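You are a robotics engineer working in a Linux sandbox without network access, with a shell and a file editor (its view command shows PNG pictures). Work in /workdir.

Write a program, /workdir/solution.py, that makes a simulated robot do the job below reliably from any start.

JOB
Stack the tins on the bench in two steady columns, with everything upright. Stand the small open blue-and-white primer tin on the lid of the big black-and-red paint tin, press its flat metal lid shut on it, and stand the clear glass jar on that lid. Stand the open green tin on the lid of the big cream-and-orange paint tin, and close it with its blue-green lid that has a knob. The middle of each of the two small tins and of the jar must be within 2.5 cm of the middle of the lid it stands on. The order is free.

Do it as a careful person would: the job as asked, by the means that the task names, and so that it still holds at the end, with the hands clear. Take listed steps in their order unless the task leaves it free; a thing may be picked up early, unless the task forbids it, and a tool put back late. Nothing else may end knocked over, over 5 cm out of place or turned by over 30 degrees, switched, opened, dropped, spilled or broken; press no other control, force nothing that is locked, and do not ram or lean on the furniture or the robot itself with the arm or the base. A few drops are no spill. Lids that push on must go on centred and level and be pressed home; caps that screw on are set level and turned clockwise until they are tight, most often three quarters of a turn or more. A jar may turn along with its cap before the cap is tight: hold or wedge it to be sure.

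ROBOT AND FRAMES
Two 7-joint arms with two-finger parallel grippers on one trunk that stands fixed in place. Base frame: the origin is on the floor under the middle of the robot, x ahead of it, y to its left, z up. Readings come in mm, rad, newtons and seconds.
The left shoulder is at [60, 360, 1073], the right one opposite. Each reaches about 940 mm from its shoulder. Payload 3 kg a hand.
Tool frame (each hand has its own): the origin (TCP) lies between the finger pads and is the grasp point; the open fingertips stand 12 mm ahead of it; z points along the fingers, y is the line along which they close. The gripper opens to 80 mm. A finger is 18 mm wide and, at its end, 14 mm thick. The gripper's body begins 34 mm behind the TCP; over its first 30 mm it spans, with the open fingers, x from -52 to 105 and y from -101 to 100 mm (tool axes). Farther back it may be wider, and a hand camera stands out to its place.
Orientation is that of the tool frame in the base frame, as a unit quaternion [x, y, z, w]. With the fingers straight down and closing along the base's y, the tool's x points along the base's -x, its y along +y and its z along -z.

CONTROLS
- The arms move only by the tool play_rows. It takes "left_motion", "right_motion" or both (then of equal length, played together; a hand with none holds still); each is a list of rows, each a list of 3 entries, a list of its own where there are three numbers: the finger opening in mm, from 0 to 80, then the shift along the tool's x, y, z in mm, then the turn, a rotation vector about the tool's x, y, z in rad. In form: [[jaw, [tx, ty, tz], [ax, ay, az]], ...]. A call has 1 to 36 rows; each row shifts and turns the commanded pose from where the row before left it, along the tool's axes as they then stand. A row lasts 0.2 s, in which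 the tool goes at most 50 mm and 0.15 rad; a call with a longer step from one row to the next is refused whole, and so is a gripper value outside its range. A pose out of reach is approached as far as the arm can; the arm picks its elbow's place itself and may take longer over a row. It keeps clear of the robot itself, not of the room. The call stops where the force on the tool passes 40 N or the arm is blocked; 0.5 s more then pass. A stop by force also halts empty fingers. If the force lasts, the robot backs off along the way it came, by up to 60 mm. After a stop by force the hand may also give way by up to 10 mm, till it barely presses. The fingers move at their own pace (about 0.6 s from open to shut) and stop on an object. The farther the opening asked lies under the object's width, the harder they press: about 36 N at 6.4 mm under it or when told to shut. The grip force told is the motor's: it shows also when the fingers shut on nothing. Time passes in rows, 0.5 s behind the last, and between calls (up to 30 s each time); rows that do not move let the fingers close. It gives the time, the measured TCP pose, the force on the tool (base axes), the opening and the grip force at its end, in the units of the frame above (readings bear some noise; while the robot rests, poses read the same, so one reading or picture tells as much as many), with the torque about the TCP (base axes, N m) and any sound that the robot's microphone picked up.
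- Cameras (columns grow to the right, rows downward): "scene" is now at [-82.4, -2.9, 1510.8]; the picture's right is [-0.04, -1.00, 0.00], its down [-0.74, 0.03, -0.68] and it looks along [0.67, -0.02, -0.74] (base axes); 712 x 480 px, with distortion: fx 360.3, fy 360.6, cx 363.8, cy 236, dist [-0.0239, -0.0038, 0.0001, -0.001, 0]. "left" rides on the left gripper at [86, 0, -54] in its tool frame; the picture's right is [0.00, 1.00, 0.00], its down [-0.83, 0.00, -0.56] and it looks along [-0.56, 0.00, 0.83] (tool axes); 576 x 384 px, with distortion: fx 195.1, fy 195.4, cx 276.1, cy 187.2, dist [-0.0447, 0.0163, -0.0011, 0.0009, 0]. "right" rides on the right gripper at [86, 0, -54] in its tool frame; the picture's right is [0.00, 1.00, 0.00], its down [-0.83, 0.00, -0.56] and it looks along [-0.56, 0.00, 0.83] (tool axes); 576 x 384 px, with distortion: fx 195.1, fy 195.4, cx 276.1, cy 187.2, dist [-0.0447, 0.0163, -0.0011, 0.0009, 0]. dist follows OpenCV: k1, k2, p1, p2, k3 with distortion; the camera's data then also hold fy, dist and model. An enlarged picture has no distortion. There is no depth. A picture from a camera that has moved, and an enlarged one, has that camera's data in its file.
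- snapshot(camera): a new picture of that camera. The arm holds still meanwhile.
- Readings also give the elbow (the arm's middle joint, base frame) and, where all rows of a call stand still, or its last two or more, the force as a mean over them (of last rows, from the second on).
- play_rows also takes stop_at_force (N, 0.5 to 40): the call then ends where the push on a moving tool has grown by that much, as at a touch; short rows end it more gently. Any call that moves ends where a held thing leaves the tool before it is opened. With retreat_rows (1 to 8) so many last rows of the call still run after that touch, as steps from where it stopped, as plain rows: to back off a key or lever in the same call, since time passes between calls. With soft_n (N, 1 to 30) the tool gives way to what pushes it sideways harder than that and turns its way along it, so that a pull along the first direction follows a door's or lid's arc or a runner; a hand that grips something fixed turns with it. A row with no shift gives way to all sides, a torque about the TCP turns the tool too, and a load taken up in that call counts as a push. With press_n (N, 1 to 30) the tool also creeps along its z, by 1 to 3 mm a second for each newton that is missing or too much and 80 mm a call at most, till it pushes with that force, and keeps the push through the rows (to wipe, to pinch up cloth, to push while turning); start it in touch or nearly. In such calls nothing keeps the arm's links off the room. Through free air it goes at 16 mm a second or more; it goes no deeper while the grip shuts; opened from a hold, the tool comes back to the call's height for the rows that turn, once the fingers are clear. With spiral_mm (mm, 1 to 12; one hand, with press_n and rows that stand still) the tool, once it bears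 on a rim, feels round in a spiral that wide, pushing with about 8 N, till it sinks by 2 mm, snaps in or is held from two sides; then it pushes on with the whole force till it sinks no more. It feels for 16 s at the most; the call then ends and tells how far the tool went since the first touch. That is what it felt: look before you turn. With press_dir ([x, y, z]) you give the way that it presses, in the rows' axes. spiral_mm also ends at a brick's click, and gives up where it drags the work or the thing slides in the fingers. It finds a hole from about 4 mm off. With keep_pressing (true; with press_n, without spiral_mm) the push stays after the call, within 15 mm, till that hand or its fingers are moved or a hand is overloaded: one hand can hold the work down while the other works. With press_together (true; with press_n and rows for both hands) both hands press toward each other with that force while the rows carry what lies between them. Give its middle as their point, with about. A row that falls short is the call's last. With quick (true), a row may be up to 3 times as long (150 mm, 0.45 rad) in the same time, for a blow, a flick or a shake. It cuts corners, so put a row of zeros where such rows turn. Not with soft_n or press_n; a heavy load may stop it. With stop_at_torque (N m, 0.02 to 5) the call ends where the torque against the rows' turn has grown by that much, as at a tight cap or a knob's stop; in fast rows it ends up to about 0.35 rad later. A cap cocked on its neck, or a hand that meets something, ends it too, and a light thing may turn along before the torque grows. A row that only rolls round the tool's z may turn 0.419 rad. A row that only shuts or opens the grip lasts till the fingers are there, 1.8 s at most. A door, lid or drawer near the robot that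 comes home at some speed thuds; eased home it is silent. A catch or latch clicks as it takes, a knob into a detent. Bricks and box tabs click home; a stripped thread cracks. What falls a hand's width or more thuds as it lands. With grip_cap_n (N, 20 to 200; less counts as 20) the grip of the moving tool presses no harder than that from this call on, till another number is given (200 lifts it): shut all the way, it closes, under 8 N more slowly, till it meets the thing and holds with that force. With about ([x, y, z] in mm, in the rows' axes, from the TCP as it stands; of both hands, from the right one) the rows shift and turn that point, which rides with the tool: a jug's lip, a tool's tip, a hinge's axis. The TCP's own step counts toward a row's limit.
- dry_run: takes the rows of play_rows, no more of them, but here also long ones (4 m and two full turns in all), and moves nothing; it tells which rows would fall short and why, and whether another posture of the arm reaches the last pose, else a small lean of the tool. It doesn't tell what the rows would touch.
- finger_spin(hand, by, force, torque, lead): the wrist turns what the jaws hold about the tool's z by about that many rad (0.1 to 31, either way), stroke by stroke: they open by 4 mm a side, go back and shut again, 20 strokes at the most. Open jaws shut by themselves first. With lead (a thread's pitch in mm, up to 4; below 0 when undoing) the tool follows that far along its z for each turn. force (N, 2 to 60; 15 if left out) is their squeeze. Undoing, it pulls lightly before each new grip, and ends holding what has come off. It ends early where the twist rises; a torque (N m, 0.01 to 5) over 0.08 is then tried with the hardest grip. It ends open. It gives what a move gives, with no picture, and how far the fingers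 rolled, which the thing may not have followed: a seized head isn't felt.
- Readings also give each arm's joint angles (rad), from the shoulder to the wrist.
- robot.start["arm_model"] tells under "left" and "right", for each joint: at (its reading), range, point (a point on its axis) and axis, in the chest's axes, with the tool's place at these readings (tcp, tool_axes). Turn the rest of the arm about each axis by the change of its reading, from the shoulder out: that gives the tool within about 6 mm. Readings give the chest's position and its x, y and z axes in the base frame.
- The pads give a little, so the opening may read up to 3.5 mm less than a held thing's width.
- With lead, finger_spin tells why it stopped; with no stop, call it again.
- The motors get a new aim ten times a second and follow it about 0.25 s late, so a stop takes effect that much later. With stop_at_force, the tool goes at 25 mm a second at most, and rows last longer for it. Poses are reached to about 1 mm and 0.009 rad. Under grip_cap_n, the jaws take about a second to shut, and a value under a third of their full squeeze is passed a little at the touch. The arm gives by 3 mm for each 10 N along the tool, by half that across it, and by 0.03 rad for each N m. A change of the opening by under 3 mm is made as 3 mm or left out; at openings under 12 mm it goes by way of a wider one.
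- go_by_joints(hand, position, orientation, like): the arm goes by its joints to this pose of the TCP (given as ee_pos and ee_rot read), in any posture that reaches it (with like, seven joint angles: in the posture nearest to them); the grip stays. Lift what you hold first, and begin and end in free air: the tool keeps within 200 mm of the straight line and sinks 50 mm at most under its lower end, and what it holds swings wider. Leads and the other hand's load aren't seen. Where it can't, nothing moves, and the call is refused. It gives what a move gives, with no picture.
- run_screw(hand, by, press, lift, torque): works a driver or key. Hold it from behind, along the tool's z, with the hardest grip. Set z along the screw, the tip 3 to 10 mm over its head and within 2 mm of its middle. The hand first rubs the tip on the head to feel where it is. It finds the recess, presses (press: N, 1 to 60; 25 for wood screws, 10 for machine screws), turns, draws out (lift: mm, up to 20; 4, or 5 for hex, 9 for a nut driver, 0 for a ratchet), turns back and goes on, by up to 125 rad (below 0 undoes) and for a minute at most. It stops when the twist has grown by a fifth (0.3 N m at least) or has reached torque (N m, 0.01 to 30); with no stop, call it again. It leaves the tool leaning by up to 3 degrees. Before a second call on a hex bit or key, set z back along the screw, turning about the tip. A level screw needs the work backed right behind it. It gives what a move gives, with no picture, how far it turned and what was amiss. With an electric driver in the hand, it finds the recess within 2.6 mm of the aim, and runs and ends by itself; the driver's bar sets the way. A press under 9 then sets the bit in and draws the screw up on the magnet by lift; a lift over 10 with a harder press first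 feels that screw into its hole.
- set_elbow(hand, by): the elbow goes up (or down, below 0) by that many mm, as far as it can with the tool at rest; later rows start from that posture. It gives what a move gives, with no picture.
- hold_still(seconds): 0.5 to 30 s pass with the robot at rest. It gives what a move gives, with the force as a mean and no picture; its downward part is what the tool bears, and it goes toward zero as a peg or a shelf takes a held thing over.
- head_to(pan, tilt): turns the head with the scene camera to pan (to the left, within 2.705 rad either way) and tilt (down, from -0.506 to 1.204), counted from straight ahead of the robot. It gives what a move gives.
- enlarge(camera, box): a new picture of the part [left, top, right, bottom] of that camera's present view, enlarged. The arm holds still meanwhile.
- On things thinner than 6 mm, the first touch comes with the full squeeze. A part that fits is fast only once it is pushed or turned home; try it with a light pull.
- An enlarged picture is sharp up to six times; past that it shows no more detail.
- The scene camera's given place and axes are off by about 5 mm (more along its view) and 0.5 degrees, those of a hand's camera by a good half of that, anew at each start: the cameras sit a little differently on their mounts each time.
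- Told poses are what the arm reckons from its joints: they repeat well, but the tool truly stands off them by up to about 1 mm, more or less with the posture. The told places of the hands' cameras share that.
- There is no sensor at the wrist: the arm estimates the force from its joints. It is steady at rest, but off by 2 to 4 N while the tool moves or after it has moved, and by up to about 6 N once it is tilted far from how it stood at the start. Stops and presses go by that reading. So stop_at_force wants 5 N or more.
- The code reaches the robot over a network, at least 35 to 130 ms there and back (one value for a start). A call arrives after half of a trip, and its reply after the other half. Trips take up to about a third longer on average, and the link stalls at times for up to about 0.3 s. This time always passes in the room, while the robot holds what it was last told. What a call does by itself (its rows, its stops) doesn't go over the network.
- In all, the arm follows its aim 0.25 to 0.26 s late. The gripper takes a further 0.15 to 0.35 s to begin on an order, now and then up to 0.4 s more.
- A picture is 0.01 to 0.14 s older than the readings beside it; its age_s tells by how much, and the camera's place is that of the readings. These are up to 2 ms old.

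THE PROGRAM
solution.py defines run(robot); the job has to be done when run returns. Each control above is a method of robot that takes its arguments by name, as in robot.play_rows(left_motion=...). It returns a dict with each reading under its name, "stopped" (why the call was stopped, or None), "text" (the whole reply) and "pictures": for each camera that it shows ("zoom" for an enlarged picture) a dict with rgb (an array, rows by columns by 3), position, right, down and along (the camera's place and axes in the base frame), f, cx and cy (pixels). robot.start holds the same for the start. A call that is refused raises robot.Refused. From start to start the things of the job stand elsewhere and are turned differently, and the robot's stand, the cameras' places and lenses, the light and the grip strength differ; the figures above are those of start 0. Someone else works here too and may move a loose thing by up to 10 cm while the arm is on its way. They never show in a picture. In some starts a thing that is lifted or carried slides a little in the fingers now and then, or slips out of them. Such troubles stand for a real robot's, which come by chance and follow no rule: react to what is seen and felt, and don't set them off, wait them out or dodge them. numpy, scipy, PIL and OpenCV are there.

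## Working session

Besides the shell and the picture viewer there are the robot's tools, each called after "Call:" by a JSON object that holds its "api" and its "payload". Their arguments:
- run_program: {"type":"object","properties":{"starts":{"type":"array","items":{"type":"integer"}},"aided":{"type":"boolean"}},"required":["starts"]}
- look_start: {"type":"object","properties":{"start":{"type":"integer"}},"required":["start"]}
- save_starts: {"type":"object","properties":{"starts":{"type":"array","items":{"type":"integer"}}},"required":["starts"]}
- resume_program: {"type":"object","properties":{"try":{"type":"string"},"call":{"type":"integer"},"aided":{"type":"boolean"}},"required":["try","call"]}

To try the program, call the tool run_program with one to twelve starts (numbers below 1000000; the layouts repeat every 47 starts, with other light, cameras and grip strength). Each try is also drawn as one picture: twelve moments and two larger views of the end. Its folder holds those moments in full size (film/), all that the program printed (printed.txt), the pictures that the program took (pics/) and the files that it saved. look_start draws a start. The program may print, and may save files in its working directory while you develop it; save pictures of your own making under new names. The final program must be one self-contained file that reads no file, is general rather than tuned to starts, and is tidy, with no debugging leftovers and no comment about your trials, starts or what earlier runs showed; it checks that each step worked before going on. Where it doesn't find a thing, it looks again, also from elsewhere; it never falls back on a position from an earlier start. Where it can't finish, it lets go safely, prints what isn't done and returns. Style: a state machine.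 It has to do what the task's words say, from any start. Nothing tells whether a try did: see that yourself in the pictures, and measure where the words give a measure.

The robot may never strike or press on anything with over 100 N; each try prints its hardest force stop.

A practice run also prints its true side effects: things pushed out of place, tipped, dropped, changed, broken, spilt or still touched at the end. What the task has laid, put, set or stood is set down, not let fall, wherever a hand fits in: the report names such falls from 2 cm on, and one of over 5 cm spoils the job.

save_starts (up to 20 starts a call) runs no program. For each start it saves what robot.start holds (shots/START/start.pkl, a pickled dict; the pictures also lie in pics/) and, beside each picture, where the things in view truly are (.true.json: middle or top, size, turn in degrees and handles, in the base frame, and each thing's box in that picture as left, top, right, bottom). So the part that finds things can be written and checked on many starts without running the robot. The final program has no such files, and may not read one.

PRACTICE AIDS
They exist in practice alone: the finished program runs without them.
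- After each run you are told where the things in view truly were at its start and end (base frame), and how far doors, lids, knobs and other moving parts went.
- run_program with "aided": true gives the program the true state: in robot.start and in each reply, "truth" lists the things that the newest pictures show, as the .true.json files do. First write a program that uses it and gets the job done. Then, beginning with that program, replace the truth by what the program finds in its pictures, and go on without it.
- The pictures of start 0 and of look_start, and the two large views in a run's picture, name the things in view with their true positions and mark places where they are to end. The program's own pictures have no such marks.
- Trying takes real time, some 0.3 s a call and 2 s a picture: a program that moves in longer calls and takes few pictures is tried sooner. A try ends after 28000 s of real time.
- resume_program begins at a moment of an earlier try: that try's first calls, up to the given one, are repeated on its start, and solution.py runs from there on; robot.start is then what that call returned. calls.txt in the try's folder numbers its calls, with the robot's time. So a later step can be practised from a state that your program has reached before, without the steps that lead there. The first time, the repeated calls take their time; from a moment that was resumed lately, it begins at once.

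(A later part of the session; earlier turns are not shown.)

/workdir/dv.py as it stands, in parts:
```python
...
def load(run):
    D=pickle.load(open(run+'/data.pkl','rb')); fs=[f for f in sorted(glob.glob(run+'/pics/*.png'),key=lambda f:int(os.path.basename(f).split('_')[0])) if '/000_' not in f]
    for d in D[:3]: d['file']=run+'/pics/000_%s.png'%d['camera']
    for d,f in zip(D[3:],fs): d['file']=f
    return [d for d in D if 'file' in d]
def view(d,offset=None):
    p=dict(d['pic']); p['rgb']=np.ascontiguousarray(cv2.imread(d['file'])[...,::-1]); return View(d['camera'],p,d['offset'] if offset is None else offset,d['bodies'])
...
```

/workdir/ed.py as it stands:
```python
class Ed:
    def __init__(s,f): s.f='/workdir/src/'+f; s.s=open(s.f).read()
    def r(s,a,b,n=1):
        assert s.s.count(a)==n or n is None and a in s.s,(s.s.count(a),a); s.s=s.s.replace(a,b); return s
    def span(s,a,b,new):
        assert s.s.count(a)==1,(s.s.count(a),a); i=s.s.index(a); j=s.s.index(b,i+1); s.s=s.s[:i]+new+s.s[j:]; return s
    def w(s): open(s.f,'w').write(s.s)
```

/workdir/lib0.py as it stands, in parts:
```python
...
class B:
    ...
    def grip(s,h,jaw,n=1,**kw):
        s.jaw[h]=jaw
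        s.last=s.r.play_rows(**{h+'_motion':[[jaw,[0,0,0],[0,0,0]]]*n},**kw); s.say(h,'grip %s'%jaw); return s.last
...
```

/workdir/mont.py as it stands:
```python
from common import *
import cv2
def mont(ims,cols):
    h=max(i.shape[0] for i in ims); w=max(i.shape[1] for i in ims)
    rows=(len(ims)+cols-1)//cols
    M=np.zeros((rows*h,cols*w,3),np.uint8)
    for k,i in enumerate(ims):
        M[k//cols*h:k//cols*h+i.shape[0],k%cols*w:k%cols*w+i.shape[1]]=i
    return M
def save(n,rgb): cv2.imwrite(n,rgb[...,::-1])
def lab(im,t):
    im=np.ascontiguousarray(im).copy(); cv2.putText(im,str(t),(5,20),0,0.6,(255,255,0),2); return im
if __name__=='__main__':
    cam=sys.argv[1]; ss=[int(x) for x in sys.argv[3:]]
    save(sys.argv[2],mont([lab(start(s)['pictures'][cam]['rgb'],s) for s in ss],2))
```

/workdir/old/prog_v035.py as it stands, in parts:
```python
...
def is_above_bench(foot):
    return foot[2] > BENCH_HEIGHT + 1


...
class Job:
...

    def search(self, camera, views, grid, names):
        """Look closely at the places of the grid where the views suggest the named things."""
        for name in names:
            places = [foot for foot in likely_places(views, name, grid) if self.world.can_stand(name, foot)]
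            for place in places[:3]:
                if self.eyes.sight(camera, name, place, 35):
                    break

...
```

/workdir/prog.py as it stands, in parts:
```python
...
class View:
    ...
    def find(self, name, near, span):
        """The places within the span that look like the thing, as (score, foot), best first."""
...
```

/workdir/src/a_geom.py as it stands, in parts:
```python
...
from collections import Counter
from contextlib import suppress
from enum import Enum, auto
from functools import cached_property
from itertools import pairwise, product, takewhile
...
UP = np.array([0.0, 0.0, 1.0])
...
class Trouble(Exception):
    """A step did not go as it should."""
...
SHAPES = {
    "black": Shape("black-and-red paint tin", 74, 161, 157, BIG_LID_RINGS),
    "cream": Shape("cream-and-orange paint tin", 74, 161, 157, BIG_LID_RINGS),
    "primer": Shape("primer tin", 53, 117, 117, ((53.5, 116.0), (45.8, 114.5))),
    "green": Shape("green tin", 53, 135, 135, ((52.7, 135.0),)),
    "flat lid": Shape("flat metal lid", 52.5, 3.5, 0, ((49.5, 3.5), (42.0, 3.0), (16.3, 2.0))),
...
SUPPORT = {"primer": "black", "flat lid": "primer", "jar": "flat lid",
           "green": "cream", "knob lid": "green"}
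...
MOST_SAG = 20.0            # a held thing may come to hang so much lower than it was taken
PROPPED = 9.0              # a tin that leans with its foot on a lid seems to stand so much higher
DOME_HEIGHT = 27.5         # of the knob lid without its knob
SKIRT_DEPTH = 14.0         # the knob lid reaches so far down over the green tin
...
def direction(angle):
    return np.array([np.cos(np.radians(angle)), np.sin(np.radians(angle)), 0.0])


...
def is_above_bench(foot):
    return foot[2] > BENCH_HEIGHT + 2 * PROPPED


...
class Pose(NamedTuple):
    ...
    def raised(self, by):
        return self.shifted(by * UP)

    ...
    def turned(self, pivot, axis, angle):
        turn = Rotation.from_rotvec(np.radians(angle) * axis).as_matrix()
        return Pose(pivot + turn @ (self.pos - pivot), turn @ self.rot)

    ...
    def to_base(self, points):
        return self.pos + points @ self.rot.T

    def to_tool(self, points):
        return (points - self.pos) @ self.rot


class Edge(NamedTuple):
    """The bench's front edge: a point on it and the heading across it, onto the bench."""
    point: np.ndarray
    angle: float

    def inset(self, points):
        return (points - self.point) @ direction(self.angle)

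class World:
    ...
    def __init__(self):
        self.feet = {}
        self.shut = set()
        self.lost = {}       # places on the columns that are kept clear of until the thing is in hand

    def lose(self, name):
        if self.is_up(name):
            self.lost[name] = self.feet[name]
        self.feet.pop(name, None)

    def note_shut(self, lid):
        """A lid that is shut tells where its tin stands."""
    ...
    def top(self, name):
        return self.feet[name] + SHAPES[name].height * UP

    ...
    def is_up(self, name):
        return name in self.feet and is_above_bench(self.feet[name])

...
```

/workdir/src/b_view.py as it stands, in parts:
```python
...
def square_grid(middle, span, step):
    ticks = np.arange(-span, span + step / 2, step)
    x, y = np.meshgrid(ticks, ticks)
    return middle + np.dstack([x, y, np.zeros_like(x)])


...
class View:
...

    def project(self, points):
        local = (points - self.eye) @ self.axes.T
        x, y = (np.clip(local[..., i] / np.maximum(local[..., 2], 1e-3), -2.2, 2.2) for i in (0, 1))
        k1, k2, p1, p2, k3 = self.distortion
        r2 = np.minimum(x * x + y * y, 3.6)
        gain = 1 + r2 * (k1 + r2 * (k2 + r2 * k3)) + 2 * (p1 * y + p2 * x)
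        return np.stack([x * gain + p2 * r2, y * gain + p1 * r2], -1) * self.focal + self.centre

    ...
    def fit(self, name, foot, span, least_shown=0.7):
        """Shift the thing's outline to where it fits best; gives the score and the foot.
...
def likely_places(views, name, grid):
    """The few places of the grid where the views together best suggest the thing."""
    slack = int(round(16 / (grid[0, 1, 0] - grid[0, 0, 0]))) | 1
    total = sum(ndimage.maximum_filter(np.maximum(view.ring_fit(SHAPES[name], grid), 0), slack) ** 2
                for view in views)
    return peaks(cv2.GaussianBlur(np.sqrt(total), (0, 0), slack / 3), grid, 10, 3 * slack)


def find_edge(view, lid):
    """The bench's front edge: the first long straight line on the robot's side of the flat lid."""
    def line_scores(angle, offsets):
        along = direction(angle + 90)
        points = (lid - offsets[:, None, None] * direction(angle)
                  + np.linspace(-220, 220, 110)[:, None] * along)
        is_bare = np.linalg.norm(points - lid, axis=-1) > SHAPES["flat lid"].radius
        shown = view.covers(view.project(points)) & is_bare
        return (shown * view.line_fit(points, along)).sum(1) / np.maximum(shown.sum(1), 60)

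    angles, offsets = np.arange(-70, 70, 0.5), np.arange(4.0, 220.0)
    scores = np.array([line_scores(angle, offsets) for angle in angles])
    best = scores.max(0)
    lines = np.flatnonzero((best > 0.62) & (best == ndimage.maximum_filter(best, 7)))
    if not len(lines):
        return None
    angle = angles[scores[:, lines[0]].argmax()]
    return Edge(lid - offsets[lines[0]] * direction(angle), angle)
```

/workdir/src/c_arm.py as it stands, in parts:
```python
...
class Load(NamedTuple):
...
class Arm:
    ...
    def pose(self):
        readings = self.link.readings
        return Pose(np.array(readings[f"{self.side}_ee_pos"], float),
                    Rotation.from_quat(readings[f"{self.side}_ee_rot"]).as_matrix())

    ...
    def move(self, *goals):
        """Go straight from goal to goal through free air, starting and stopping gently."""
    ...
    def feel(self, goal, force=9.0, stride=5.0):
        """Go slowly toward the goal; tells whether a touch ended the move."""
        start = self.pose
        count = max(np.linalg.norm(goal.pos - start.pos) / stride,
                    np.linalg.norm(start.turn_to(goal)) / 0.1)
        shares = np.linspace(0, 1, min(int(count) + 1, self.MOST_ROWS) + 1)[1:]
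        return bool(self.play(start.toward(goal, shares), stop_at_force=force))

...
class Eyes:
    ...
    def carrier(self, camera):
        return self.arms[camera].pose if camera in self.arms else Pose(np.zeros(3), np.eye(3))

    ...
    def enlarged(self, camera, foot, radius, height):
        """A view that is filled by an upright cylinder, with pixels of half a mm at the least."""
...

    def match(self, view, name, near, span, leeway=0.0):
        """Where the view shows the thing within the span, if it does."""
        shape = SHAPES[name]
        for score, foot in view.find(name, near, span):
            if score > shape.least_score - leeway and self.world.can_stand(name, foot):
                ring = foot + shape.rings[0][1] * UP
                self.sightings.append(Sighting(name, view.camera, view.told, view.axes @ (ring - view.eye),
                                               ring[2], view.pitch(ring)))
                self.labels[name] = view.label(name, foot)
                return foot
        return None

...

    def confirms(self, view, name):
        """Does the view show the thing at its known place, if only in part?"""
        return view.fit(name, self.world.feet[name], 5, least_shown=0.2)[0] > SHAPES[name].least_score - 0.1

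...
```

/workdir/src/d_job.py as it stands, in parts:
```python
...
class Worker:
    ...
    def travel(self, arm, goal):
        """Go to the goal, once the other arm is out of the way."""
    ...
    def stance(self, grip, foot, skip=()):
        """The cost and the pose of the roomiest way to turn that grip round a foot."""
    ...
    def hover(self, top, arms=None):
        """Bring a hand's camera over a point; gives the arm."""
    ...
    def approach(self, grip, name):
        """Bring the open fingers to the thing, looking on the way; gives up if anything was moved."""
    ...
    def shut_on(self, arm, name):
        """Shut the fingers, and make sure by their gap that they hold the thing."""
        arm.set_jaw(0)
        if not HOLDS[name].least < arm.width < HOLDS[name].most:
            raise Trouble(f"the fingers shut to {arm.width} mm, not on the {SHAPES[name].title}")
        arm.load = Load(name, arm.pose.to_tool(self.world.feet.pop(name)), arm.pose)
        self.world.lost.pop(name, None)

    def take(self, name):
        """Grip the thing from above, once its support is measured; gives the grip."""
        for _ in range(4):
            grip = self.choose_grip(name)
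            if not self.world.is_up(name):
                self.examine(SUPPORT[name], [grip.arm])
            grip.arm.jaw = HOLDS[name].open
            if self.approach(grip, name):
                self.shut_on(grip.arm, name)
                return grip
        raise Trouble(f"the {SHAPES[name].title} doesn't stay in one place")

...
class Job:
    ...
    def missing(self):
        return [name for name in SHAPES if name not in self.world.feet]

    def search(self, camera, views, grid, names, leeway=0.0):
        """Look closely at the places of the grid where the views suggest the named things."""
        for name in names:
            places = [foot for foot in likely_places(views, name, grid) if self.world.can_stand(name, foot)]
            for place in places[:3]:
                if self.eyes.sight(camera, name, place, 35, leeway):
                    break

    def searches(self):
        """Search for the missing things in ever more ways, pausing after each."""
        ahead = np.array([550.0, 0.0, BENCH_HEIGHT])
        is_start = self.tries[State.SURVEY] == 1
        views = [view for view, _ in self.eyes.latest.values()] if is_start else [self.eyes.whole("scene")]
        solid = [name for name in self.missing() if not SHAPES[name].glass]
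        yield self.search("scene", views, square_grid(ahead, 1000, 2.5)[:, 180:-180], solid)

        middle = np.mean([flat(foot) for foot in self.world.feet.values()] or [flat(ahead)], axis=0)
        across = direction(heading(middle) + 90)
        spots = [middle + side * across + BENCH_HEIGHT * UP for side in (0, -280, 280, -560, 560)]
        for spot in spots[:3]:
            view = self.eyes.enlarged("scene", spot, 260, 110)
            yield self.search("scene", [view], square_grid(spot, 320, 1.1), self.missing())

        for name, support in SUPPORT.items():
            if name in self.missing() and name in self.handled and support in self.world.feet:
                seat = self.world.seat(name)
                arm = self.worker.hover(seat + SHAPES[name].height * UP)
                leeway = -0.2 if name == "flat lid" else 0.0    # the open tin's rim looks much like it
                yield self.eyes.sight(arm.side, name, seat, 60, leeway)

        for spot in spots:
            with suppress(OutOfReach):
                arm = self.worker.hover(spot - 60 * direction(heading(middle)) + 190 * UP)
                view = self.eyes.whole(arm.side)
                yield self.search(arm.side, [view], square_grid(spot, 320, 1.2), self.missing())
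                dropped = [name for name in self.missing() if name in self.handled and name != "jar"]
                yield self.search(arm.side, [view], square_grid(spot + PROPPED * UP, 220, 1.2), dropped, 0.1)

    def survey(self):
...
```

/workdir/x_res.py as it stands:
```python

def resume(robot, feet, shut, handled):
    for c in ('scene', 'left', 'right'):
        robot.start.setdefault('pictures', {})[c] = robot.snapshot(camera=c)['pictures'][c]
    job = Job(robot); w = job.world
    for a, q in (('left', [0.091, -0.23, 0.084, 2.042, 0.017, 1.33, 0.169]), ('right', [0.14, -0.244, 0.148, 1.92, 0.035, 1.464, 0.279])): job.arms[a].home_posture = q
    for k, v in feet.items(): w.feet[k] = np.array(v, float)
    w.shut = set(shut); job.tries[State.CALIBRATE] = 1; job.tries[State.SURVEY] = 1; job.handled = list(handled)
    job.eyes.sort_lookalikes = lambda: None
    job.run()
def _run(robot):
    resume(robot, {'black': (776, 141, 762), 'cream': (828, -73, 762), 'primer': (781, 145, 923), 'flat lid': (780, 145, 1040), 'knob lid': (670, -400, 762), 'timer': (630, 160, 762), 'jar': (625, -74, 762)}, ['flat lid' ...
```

```bash
cd /workdir && cat > t29.py <<'E'
from dv import *
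import copy,time
def tipped(v,pivot,angle,tilt):
    w=copy.copy(v); p=Pose(v.eye,v.axes.T).turned(pivot,direction(angle),tilt); w.eye,w.axes=p.pos,p.rot.T; return w
def lean(v,name,near,span):
    s=SHAPES[name]; out=[]
    for angle,tilt in product(range(0,360,30),(7,13)):
        rise=s.radius*np.sin(np.radians(tilt))-s.height*(1-np.cos(np.radians(tilt)))
        foot=near+rise*UP; pivot=foot+s.height*UP
        sc,f=tipped(v,pivot,angle,tilt).find(name,foot,span)[0]
        out.append((sc,angle,tilt,f))
    return sorted(out,key=lambda o:-o[0])
for d in load('runs/038_start139'):
    for name,near,span in d['finds']:
        if name=='green' and near[2]==762:
            v=view(d); v.tone; t=time.time(); r=v.find(name,near,span); o=lean(v,name,r[0][1],25)
            print(d['n'],d['camera'],'%.2f'%r[0][0],r[0][1].round(),'|',' '.join('%.2f %d %d %s'%(s,a,t_,f.round()) for s,a,t_,f in o[:2]),'%.1fs'%(time.time()-t))
print(d['truth']['green'])
E
python t29.py
```

```text
2 scene 0.06 [1032.  166.  762.] | 0.24 120 13 [1036.  165.  770.] 0.16 90 13 [1037.  161.  770.] 1.0s
3 scene 0.11 [ 689. -324.  762.] | 0.17 0 13 [ 691. -348.  770.] 0.14 90 13 [ 678. -342.  770.] 1.6s
4 scene 0.09 [ 578. -324.  762.] | 0.13 120 7 [ 585. -321.  767.] 0.12 210 7 [ 578. -323.  767.] 1.6s
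6 scene 0.21 [ 670. -284.  762.] | 0.47 0 13 [ 665. -294.  770.] 0.44 30 13 [ 664. -295.  770.] 1.4s
7 scene 0.17 [517. 157. 762.] | 0.22 150 7 [516. 157. 767.] 0.22 180 7 [517. 156. 767.] 1.6s
8 scene 0.17 [710.   0. 762.] | 0.24 210 13 [708.  -4. 770.] 0.23 180 13 [717.  -7. 770.] 1.6s
10 scene 0.14 [ 578. -326.  762.] | 0.19 270 13 [ 570. -318.  770.] 0.18 300 13 [ 555. -315.  770.] 1.6s
11 scene 0.18 [ 678. -293.  762.] | 0.26 0 7 [ 672. -290.  767.] 0.23 330 7 [ 666. -291.  767.] 1.6s
12 scene 0.22 [ 859. -455.  762.] | 0.28 30 7 [ 847. -449.  767.] 0.27 60 7 [ 847. -448.  767.] 1.6s
14 scene 0.31 [649. 489. 762.] | 0.46 150 13 [635. 478. 770.] 0.43 180 7 [646. 474. 767.] 1.6s
15 scene 0.13 [544. 150. 762.] | 0.16 150 13 [560. 147. 770.] 0.15 240 13 [520. 154. 770.] 1.6s
16 scene 0.17 [844. 323. 762.] | 0.18 120 13 [841. 319. 770.] 0.16 150 7 [857. 302. 767.] 1.6s
25 left 0.09 [ 695. -311.  762.] | 0.20 270 13 [ 689. -296.  770.] 0.19 300 13 [ 691. -305.  770.] 1.6s
26 left 0.13 [746.  -5. 762.] | 0.26 240 7 [741.  18. 767.] 0.26 240 13 [742.  15. 770.] 1.5s
27 left 0.15 [ 866. -242.  762.] | 0.25 120 13 [ 876. -220.  770.] 0.22 90 13 [ 884. -227.  770.] 1.4s
36 right 0.18 [ 709. -300.  762.] | 0.27 0 13 [ 706. -302.  770.] 0.27 30 13 [ 707. -300.  770.] 1.5s
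37 right 0.15 [717. -43. 762.] | 0.18 180 13 [727. -40. 770.] 0.17 150 13 [706. -23. 770.] 1.4s
38 right 0.15 [ 740. -164.  762.] | 0.18 210 7 [ 733. -146.  767.] 0.17 270 13 [ 743. -173.  770.] 1.5s
47 left 0.17 [929. 281. 762.] | 0.16 120 13 [917. 281. 770.] 0.15 30 7 [930. 279. 767.] 1.5s
48 left 0.16 [900. 223. 762.] | 0.24 30 7 [892. 228. 767.] 0.24 0 13 [890. 237. 770.] 1.4s
49 left 0.10 [958. 514. 762.] | 0.15 180 7 [949. 498. 767.] 0.14 180 13 [944. 503. 770.] 1.5s
58 right 0.18 [ 903. -610.  762.] | 0.26 150 7 [ 894. -608.  767.] 0.26 180 7 [ 897. -609.  767.] 1.6s
59 right 0.12 [ 871. -262.  762.] | 0.22 120 7 [ 869. -263.  767.] 0.21 150 7 [ 870. -262.  767.] 1.6s
60 right 0.18 [ 766. -603.  762.] | 0.19 270 13 [ 772. -611.  770.] 0.18 240 13 [ 773. -610.  770.] 1.6s
69 left 0.16 [819. 757. 762.] | 0.28 300 13 [827. 766. 770.] 0.28 180 7 [808. 745. 767.] 1.5s
70 left 0.14 [942. 577. 762.] | 0.20 30 13 [926. 584. 770.] 0.17 30 7 [933. 579. 767.] 1.6s
71 left 0.12 [1063.  809.  762.] | 0.15 120 7 [1045.  788.  767.] 0.15 0 7 [1050.  814.  767.] 1.6s
{'name': 'spacer tin', 'centre': [673.0, -318.0, 841.0], 'size': [106.0, 106.0, 135.0], 'yaw': -136.0, 'tilt': 19, 'foot_top_z': [754.0, 929.0]}
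```

```bash
cd /workdir && python - <<'E'
s=open('t29.py').read()
s=s.replace("for d in load('runs/038_start139'):","D=pickle.load(open('runs/038_start139/data.pkl','rb'))\nfor d,f in zip(D,sorted(glob.glob('runs/038_start139/pics/*.png'))):\n    d['file']=f").replace("(7,13)","(10,19)")
open('t29.py','w').write(s)
E
python t29.py
```

```text
2 scene 0.04 [1039.  230.  762.] | 0.48 120 10 [1022.  210.  769.] 0.40 90 10 [1021.  213.  769.] 1.1s
3 scene 0.22 [ 677. -281.  762.] | 0.74 0 19 [ 670. -291.  772.] 0.58 30 19 [ 668. -293.  772.] 1.4s
4 scene 0.23 [ 554. -330.  762.] | 0.28 210 10 [ 560. -330.  769.] 0.28 240 10 [ 562. -329.  769.] 1.5s
6 scene 0.22 [ 678. -281.  762.] | 0.75 0 19 [ 670. -290.  772.] 0.61 30 19 [ 666. -293.  772.] 1.5s
7 scene 0.18 [534. 168. 762.] | 0.23 270 19 [538. 167. 772.] 0.23 270 10 [530. 166. 769.] 1.6s
8 scene 0.24 [734.  16. 762.] | 0.23 270 19 [748.  18. 772.] 0.22 90 10 [735.  16. 769.] 1.5s
10 scene 0.23 [ 554. -328.  762.] | 0.28 210 10 [ 560. -330.  769.] 0.28 240 10 [ 562. -329.  769.] 1.5s
11 scene 0.22 [ 678. -282.  762.] | 0.75 0 19 [ 670. -290.  772.] 0.60 30 19 [ 666. -293.  772.] 1.5s
12 scene 0.18 [ 849. -458.  762.] | 0.22 330 10 [ 873. -468.  769.] 0.21 210 10 [ 850. -458.  769.] 1.5s
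14 scene 0.16 [632. 496. 762.] | 0.15 0 10 [610. 499. 769.] 0.14 210 10 [631. 485. 769.] 1.6s
15 scene 0.18 [535. 168. 762.] | 0.23 270 19 [538. 167. 772.] 0.23 270 10 [530. 166. 769.] 1.6s
16 scene 0.16 [863. 353. 762.] | 0.17 120 10 [848. 353. 769.] 0.15 90 10 [859. 353. 769.] 1.6s
25 left 0.25 [ 668. -293.  762.] | 0.72 0 19 [ 669. -295.  772.] 0.58 30 19 [ 666. -295.  772.] 1.4s
26 left 0.21 [759. -37. 762.] | 0.42 60 19 [743. -29. 772.] 0.41 60 10 [786. -40. 769.] 1.3s
27 left 0.19 [ 887. -244.  762.] | 0.31 60 19 [ 864. -229.  772.] 0.28 90 10 [ 867. -233.  769.] 1.3s
36 right 0.37 [ 681. -308.  762.] | 0.78 60 19 [ 665. -301.  772.] 0.77 30 19 [ 669. -299.  772.] 1.3s
37 right 0.27 [697.  -8. 762.] | 0.27 120 10 [702. -21. 769.] 0.26 90 19 [704. -29. 772.] 1.5s
38 right 0.16 [ 727. -150.  762.] | 0.28 90 19 [ 732. -155.  772.] 0.26 60 19 [ 729. -160.  772.] 1.5s
47 left 0.14 [895. 286. 762.] | 0.20 240 10 [915. 280. 769.] 0.19 120 10 [873. 279. 769.] 1.5s
48 left 0.20 [903. 199. 762.] | 0.25 60 10 [881. 195. 769.] 0.24 120 10 [878. 198. 769.] 1.3s
49 left 0.20 [947. 540. 762.] | 0.24 180 10 [942. 515. 769.] 0.24 210 19 [926. 522. 772.] 1.6s
58 right 0.23 [ 910. -616.  762.] | 0.19 180 10 [ 903. -619.  769.] 0.18 240 10 [ 913. -617.  769.] 1.6s
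59 right 0.23 [ 840. -261.  762.] | 0.26 180 10 [ 842. -266.  769.] 0.24 210 10 [ 851. -268.  769.] 1.6s
60 right 0.16 [ 760. -602.  762.] | 0.23 330 10 [ 754. -600.  769.] 0.23 30 10 [ 746. -600.  769.] 1.6s
69 left 0.24 [815. 752. 762.] | 0.20 210 10 [811. 739. 769.] 0.20 330 10 [807. 747. 769.] 1.6s
70 left 0.21 [970. 583. 762.] | 0.18 30 10 [947. 583. 769.] 0.16 300 19 [966. 557. 772.] 1.6s
71 left 0.41 [1055.  826.  762.] | 0.24 120 10 [1031.  811.  769.] 0.24 90 10 [1051.  824.  769.] 1.5s
{'name': 'spacer tin', 'centre': [673.0, -318.0, 841.0], 'size': [106.0, 106.0, 135.0], 'yaw': -136.0, 'tilt': 19, 'foot_top_z': [754.0, 929.0]}
```

```bash
cd /workdir && mkdir -p old/src_pre_lean && cp src/*.py old/src_pre_lean/ && python - <<'E'
from ed import Ed
Ed('a_geom.py').r('''PROPPED = 9.0              # a tin that leans with its foot on a lid seems to stand so much higher
''','').r('BENCH_HEIGHT + 2 * PROPPED','BENCH_HEIGHT + 1').r('''from contextlib import suppress
''','''from contextlib import suppress
from copy import copy
''').r('''        return (points - self.pos) @ self.rot

''','''        return (points - self.pos) @ self.rot

    def carrying(self, pose):
        """The pose, which is given in this one's frame, in the base frame."""
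        return Pose(self.to_base(pose.pos), self.rot @ pose.rot)


BASE = Pose(np.zeros(3), np.eye(3))

''').r('''        self.shut = set()
''','''        self.shut = set()
        self.propped = {}    # for a tin that leans on a lid, the view that showed it
''').r('''        self.feet.pop(name, None)
''','''        self.feet.pop(name, None)
        self.propped.pop(name, None)
''').w()
Ed('b_view.py').r('''    def project(self, points):
''','''    def seen_in(self, frame):
        """The same picture, with places counted in another frame."""
        view = copy(self)
        view.eye, view.axes, view.tone = frame.to_tool(self.eye), self.axes @ frame.rot, self.tone
        return view

    def project(self, points):
''').r('''def find_edge(view, lid):
''','''def find_propped(views, name, foot):
    """A tin that leans, if the views show it near the foot: the frame it is upright in, and its foot."""
    shape = SHAPES[name]
    for span in (30, 10):
        fits = []
        for axis, angle in product(range(0, 360, 20), (4, 10, 15, 20)):
            rise = direction(angle)[:2] @ [shape.height, shape.radius] - shape.height
            frame = BASE.turned(foot + shape.height * UP, direction(axis), angle).raised(rise)
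            scores, feet = zip(*(view.seen_in(frame).find(name, foot, span)[0] for view in views))
            fits.append((np.mean(scores), frame, feet[-1]))
        score, frame, foot = max(fits, key=lambda fit: fit[0])
        if score < shape.least_score + 0.07:
            return None
    return frame, foot


def find_edge(view, lid):
''').w()
Ed('c_arm.py').r("else Pose(np.zeros(3), np.eye(3))","else BASE").r('''    def match(self, view''','''    def close_up(self, camera, name, near, span):
        return self.enlarged(camera, near, SHAPES[name].radius + span, SHAPES[name].height)

    def match(self, view''').r('''        shape = SHAPES[name]
        view = self.enlarged(camera, near, shape.radius + span, shape.height)
        foot = self.match(view, name, near, span, leeway)
''','''        foot = self.match(self.close_up(camera, name, near, span), name, near, span, leeway)
''').r('''    def confirms(self''','''    def sight_propped(self, name, lid):
        """Look for a tin that leans with one side of its foot on the lid; it is placed under its rim."""
        near = self.world.feet[lid]
        wide = self.close_up("scene", name, near, 170)
        for place in likely_places([wide], name, square_grid(near, 220, 1.1))[:3]:
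            view = self.close_up("scene", name, place, 35)
            found = find_propped([view], name, place)
            if found:
                self.world.feet[name], self.world.propped[name] = found[1], view
                return

    def confirms(self''').w()
Ed('d_job.py').r("def search(self, camera, views, grid, names, leeway=0.0):","def search(self, camera, views, grid, names):").r("place, 35, leeway):","place, 35):").r('''                dropped = [name for name in self.missing() if name in self.handled and name != "jar"]
                yield self.search(arm.side, [view], square_grid(spot + PROPPED * UP, 220, 1.2), dropped, 0.1)
''','').r('''        for spot in spots:
            with suppress''','''        for name in {"primer", "green"}.intersection(self.missing(), self.handled):
            if "knob lid" in self.world.feet and not self.world.is_up("knob lid"):
                yield self.eyes.sight_propped(name, "knob lid")

        for spot in spots:
            with suppress''').r('''    def take(self, name):
''','''    def lift_propped(self, grip, name):
        """Grip a leaning tin with the hand leaning likewise, and lift it upright."""
        arm, near = grip.arm, self.world.feet[name]
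        self.hover(self.world.top(name) + 30 * UP, [arm])
        views = [self.world.propped.pop(name), self.eyes.close_up(arm.side, name, near, 35)]
        found = find_propped(views, name, near)
        if not found:
            raise Trouble(f"the {SHAPES[name].title} doesn't show where it was")
        frame, foot = found
        upright = self.stance(grip, foot, [name])[1]
        self.travel(arm, frame.carrying(upright.raised(70)))
        arm.feel(frame.carrying(upright), force=6)
        self.shut_on(arm, name)
        arm.load = Load(name, upright.to_tool(foot), upright)
        arm.move(upright.raised(self.LOW_CARRY))

    def take(self, name):
''').r('''            if self.approach(grip, name):
''','''            if name in self.world.propped:
                self.lift_propped(grip, name)
                return grip
            if self.approach(grip, name):
''').w()
# the head looks before an arm hovers in its view
s=open('src/d_job.py').read()
i=s.index('        for name in {"primer", "green"}'); j=s.index('        for spot in spots:\n',i); blk=s[i:j]; s=s[:i]+s[j:]
k=s.index('        for name, support in SUPPORT.items():\n            if name in self.missing()'); s=s[:k]+blk+s[k:]
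open('src/d_job.py','w').write(s)
E
./build.sh x_res.py; grep -n "def searches" -A36 src/d_job.py
```

```text
602:    def searches(self):
603-        """Search for the missing things in ever more ways, pausing after each."""
604-        ahead = np.array([550.0, 0.0, BENCH_HEIGHT])
605-        is_start = self.tries[State.SURVEY] == 1
606-        views = [view for view, _ in self.eyes.latest.values()] if is_start else [self.eyes.whole("scene")]
607-        solid = [name for name in self.missing() if not SHAPES[name].glass]
608-        yield self.search("scene", views, square_grid(ahead, 1000, 2.5)[:, 180:-180], solid)
609-
610-        middle = np.mean([flat(foot) for foot in self.world.feet.values()] or [flat(ahead)], axis=0)
611-        across = direction(heading(middle) + 90)
612-        spots = [middle + side * across + BENCH_HEIGHT * UP for side in (0, -280, 280, -560, 560)]
613-        for spot in spots[:3]:
614-            view = self.eyes.enlarged("scene", spot, 260, 110)
615-            yield self.search("scene", [view], square_grid(spot, 320, 1.1), self.missing())
616-
617-        for name in {"primer", "green"}.intersection(self.missing(), self.handled):
618-            if "knob lid" in self.world.feet and not self.world.is_up("knob lid"):
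619-                yield self.eyes.sight_propped(name, "knob lid")
620-
621-        for name, support in SUPPORT.items():
622-            if name in self.missing() and name in self.handled and support in self.world.feet:
623-                seat = self.world.seat(name)
624-                arm = self.worker.hover(seat + SHAPES[name].height * UP)
625-                leeway = -0.2 if name == "flat lid" else 0.0    # the open tin's rim looks much like it
626-                yield self.eyes.sight(arm.side, name, seat, 60, leeway)
627-
628-        for spot in spots:
629-            with suppress(OutOfReach):
630-                arm = self.worker.hover(spot - 60 * direction(heading(middle)) + 190 * UP)
631-                view = self.eyes.whole(arm.side)
632-                yield self.search(arm.side, [view], square_grid(spot, 320, 1.2), self.missing())
633-
634-    def survey(self):
635-        """Find the things that have no known place, looking from elsewhere as long as one is missing."""
636-        for _ in self.searches():
637-            if set(self.missing()) <= {"timer"}:
638-                break
```

Call:
{"api": "resume_program", "payload": {"try": "035_start139", "call": 140, "aided": true}}

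```text
start 139: the program ran to its end; ended at 426 s after 122 calls; force stops 0; side effects: none; picture: runs/039_start139/film.png
truly, at the start (base frame, mm): primer tin middle [798.0, 383.0, 820.0], turned 62.0 degrees; lid middle [776.0, 141.0, 921.0], turned 78.0 degrees; lid middle [650.0, 400.0, 764.0], turned -90.0 degrees; brush jar middle [625.0, -74.0, 817.0], turned 98.0 degrees; spacer tin middle [668.0, -253.0, 829.0], turned -136.0 degrees; lid middle [828.0, -73.0, 921.0], turned -5.0 degrees; lid middle [670.0, -400.0, 784.0], turned -90.0 degrees; dial middle [630.0, 160.0, 810.0], turned to 0.0 degrees (shut 0.0, open 355.0); setting timer middle [630.0, 160.0, 779.0], turned -90.0 degrees; masonry paint tin middle [776.0, 141.0, 840.0], turned 78.0 degrees
truly, at the end (base frame, mm): primer tin middle [782.0, 145.0, 981.0], turned 60.0 degrees; lid middle [776.0, 141.0, 921.0], turned 78.0 degrees; lid middle [780.0, 145.0, 1041.0], turned -123.0 degrees; brush jar middle [778.0, 145.0, 1098.0], turned 99.0 degrees; spacer tin middle [823.0, -81.0, 990.0], turned -95.0 degrees; lid middle [828.0, -73.0, 921.0], turned -5.0 degrees; lid middle [823.0, -81.0, 1065.0], turned -68.0 degrees
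truly, parts that move: dial turns from 0 (shut) to 355 (open) degrees: 0 at the start, 0 to 0 on the way, 0 at the end; safety drawer slides from 0 (shut) to 330 (open) mm: 0 at the start, 0 to 0 on the way, 0 at the end; fixings drawer slides from 0 (shut) to 330 (open) mm: 0 at the start, 0 to 0 on the way, 0 at the end
```

```bash
cd /workdir && cat runs/039_start139/printed.txt; cut -c1-230 runs/039_start139/log.txt | sed -n 12,75p
```

```text
      #15 find sight scene green 35 pitch 0.55 0.17 0.17 0.12 0.10 0.09 [536.8 168.7 762. ] err [-136.2  486.7]
      #16 find sight scene green 35 pitch 0.62 0.15 0.15 0.12 0.12 0.08 [864.3 356.1 762. ] err [191.3 674.1]
      #18 find find_propped scene green 30 pitch 0.55 0.24 0.24 0.13 0.09 0.07 [ 562.  -329.6  762. ] err [-111.   -11.6]
      #18 find find_propped scene green 30 pitch 0.55 0.22 0.22 0.13 0.12 0.05 [ 562.2 -331.   762. ] err [-110.8  -13. ]
      #18 find find_propped scene green 30 pitch 0.55 0.21 0.21 0.12 0.11 0.09 [ 564.8 -332.6  762. ] err [-108.2  -14.6]
      #18 find find_propped scene green 30 pitch 0.54 0.17 0.14 0.10 0.10 0.09 [ 568.8 -337.5  762. ] err [-104.2  -19.5]
      #18 find find_propped scene green 30 pitch 0.55 0.26 0.25 0.13 0.12 0.06 [ 560.2 -328.8  762. ] err [-112.8  -10.8]
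      #18 find find_propped scene green 30 pitch 0.54 0.26 0.26 0.13 0.11 0.09 [ 560.9 -329.7  762. ] err [-112.1  -11.7]
      #18 find find_propped scene green 30 pitch 0.54 0.22 0.22 0.11 0.09 [ 564.  -333.2  762. ] err [-109.   -15.2]
      #18 find find_propped scene green 30 pitch 0.54 0.16 0.09 0.09 0.08 0.05 [ 576.5 -341.2  762. ] err [-96.5 -23.2]
      #18 find find_propped scene green 30 pitch 0.55 0.26 0.26 0.14 0.14 0.08 [ 559.6 -328.5  762. ] err [-113.4  -10.5]
      #18 find find_propped scene green 30 pitch 0.54 0.29 0.29 0.15 0.10 0.08 [ 560.4 -329.5  762. ] err [-112.6  -11.5]
      #18 find find_propped scene green 30 pitch 0.54 0.20 0.20 0.12 0.09 0.08 [ 565.4 -332.5  762. ] err [-107.6  -14.5]
      #18 find find_propped scene green 30 pitch 0.53 0.13 0.09 0.08 0.08 0.07 [ 574.9 -337.4  762. ] err [-98.1 -19.4]
      #18 find find_propped scene green 30 pitch 0.55 0.26 0.26 0.17 0.14 0.10 [ 559.  -328.2  762. ] err [-114.   -10.2]
      #18 find find_propped scene green 30 pitch 0.54 0.27 0.27 0.15 0.11 0.05 [ 560.1 -329.1  762. ] err [-112.9  -11.1]
      #18 find find_propped scene green 30 pitch 0.53 0.16 0.16 0.15 0.11 0.10 [ 564.3 -330.7  762. ] err [-108.7  -12.7]
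      #18 find find_propped scene green 30 pitch 0.53 0.13 0.13 0.09 0.06 [ 579.8 -333.2  762. ] err [-93.2 -15.2]
      #18 find find_propped scene green 30 pitch 0.55 0.26 0.26 0.15 0.14 0.10 [ 559.  -328.4  762. ] err [-114.   -10.4]
      #18 find find_propped scene green 30 pitch 0.54 0.26 0.26 0.14 0.14 0.07 [ 558.6 -326.3  762. ] err [-114.4   -8.3]
      #18 find find_propped scene green 30 pitch 0.53 0.18 0.17 0.14 0.13 0.07 [ 546.4 -320.6  762. ] err [-126.6   -2.6]
      #18 find find_propped scene green 30 pitch 0.52 0.17 0.11 0.10 0.07 0.06 [ 536.2 -314.5  762. ] err [-136.8    3.5]
      #18 find find_propped scene green 30 pitch 0.55 0.24 0.24 0.15 0.13 0.09 [ 557.9 -327.3  762. ] err [-115.1   -9.3]
      #18 find find_propped scene green 30 pitch 0.54 0.25 0.25 0.15 0.10 0.07 [ 556.7 -322.9  762. ] err [-116.3   -4.9]
      #18 find find_propped scene green 30 pitch 0.53 0.22 0.22 0.16 0.09 0.07 [ 546.7 -320.3  762. ] err [-126.3   -2.3]
      #18 find find_propped scene green 30 pitch 0.53 0.18 0.17 0.17 0.10 0.09 [ 537.8 -316.3  762. ] err [-135.2    1.7]
      #18 find find_propped scene green 30 pitch 0.55 0.22 0.21 0.15 0.10 0.09 [ 557.8 -326.4  762. ] err [-115.2   -8.4]
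      #18 find find_propped scene green 30 pitch 0.54 0.25 0.25 0.14 0.13 0.07 [ 554.8 -322.9  762. ] err [-118.2   -4.9]
      #18 find find_propped scene green 30 pitch 0.53 0.23 0.23 0.18 0.11 0.09 [ 551.9 -321.1  762. ] err [-121.1   -3.1]
      #18 find find_propped scene green 30 pitch 0.53 0.17 0.16 0.11 0.10 0.09 [ 541.3 -317.6  762. ] err [-131.7    0.4]
      #18 find find_propped scene green 30 pitch 0.55 0.22 0.22 0.13 0.11 0.10 [ 555.  -324.4  762. ] err [-118.    -6.4]
      #18 find find_propped scene green 30 pitch 0.54 0.26 0.23 0.17 0.13 0.13 [ 549.  -322.5  762. ] err [-124.    -4.5]
      #18 find find_propped scene green 30 pitch 0.54 0.21 0.20 0.10 0.09 0.09 [ 551.7 -318.8  762. ] err [-121.3   -0.8]
      #18 find find_propped scene green 30 pitch 0.53 0.19 0.18 0.15 0.13 0.12 [ 544.2 -316.8  762. ] err [-128.8    1.2]
      #18 find find_propped scene green 30 pitch 0.55 0.22 0.22 0.13 0.10 0.10 [ 555.6 -324.5  762. ] err [-117.4   -6.5]
      #18 find find_propped scene green 30 pitch 0.55 0.23 0.23 0.13 0.12 0.11 [ 547.7 -321.9  762. ] err [-125.3   -3.9]
      #18 find find_propped scene green 30 pitch 0.54 0.21 0.14 0.11 0.10 0.10 [ 549.7 -317.2  762. ] err [-123.3    0.8]
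      #18 find find_propped scene green 30 pitch 0.54 0.16 0.15 0.12 0.10 0.09 [ 544.3 -316.5  762. ] err [-128.7    1.5]
      #18 find find_propped scene green 30 pitch 0.55 0.23 0.23 0.14 0.11 0.10 [ 550.1 -324.   762. ] err [-122.9   -6. ]
      #18 find find_propped scene green 30 pitch 0.55 0.23 0.22 0.13 0.13 0.12 [ 544.3 -320.9  762. ] err [-128.7   -2.9]
      #18 find find_propped scene green 30 pitch 0.55 0.22 0.15 0.15 0.12 0.12 [ 542.1 -318.8  762. ] err [-130.9   -0.8]
      #18 find find_propped scene green 30 pitch 0.55 0.18 0.11 0.10 0.09 0.08 [ 538.4 -317.9  762. ] err [-134.6    0.1]
      #18 find find_propped scene green 30 pitch 0.55 0.23 0.23 0.15 0.10 0.06 [ 551.2 -325.   762. ] err [-121.8   -7. ]
      #18 find find_propped scene green 30 pitch 0.55 0.21 0.21 0.14 0.13 0.13 [ 545.8 -321.1  762. ] err [-127.2   -3.1]
      #18 find find_propped scene green 30 pitch 0.55 0.22 0.14 0.13 0.12 0.11 [ 540.  -318.9  762. ] err [-133.    -0.9]
      #18 find find_propped scene green 30 pitch 0.55 0.22 0.13 0.12 0.11 0.10 [ 539.5 -317.2  762. ] err [-133.5    0.8]
      #18 find find_propped scene green 30 pitch 0.55 0.24 0.23 0.15 0.10 0.06 [ 550.9 -324.8  762. ] err [-122.1   -6.8]
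      #18 find find_propped scene green 30 pitch 0.56 0.18 0.15 0.14 0.13 0.12 [ 545.  -321.2  762. ] err [-128.    -3.2]
      #18 find find_propped scene green 30 pitch 0.56 0.16 0.13 0.13 0.13 0.12 [ 535.2 -321.4  762. ] err [-137.8   -3.4]
      #18 find find_propped scene green 30 pitch 0.56 0.17 0.13 0.12 0.11 0.10 [ 533.6 -319.7  762. ] err [-139.4   -1.7]
      #18 find find_propped scene green 30 pitch 0.55 0.23 0.23 0.14 0.13 0.10 [ 551.7 -325.4  762. ] err [-121.3   -7.4]
      #18 find find_propped scene green 30 pitch 0.56 0.20 0.17 0.17 0.14 0.07 [ 538.2 -324.3  762. ] err [-134.8   -6.3]
      #18 find find_propped scene green 30 pitch 0.56 0.18 0.15 0.15 0.15 0.13 [ 536.8 -323.3  762. ] err [-136.2   -5.3]
      #18 find find_propped scene green 30 pitch 0.56 0.17 0.16 0.14 0.13 0.11 [ 535.  -320.6  762. ] err [-138.    -2.6]
      #18 find find_propped scene green 30 pitch 0.56 0.23 0.23 0.14 0.14 0.10 [ 553.3 -325.3  762. ] err [-119.7   -7.3]
      #18 find find_propped scene green 30 pitch 0.56 0.22 0.16 0.16 0.15 0.14 [ 539.3 -325.7  762. ] err [-133.7   -7.7]
      #18 find find_propped scene green 30 pitch 0.56 0.18 0.14 0.14 0.13 0.11 [ 538.9 -323.9  762. ] err [-134.1   -5.9]
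      #18 find find_propped scene green 30 pitch 0.57 0.15 0.15 0.15 0.12 0.11 [ 536.4 -322.8  762. ] err [-136.6   -4.8]
      #18 find find_propped scene green 30 pitch 0.55 0.25 0.25 0.15 0.14 0.10 [ 553.  -326.3  762. ] err [-120.    -8.3]
      #18 find find_propped scene green 30 pitch 0.56 0.22 0.22 0.20 0.16 0.15 [ 553.  -325.8  762. ] err [-120.    -7.8]
      #18 find find_propped scene green 30 pitch 0.56 0.20 0.20 0.20 0.14 0.14 [ 539.5 -326.3  762. ] err [-133.5   -8.3]
      #18 find find_propped scene green 30 pitch 0.57 0.18 0.18 0.16 0.15 0.14 [ 556.3 -329.2  762. ] err [-116.7  -11.2]
      #18 find find_propped scene green 30 pitch 0.55 0.26 0.26 0.17 0.10 [ 552.3 -326.4  762. ] err [-120.7   -8.4]
      #18 find find_propped scene green 30 pitch 0.56 0.27 0.26 0.17 0.16 0.16 [ 552.3 -325.7  762. ] err [-120.7   -7.7]
```

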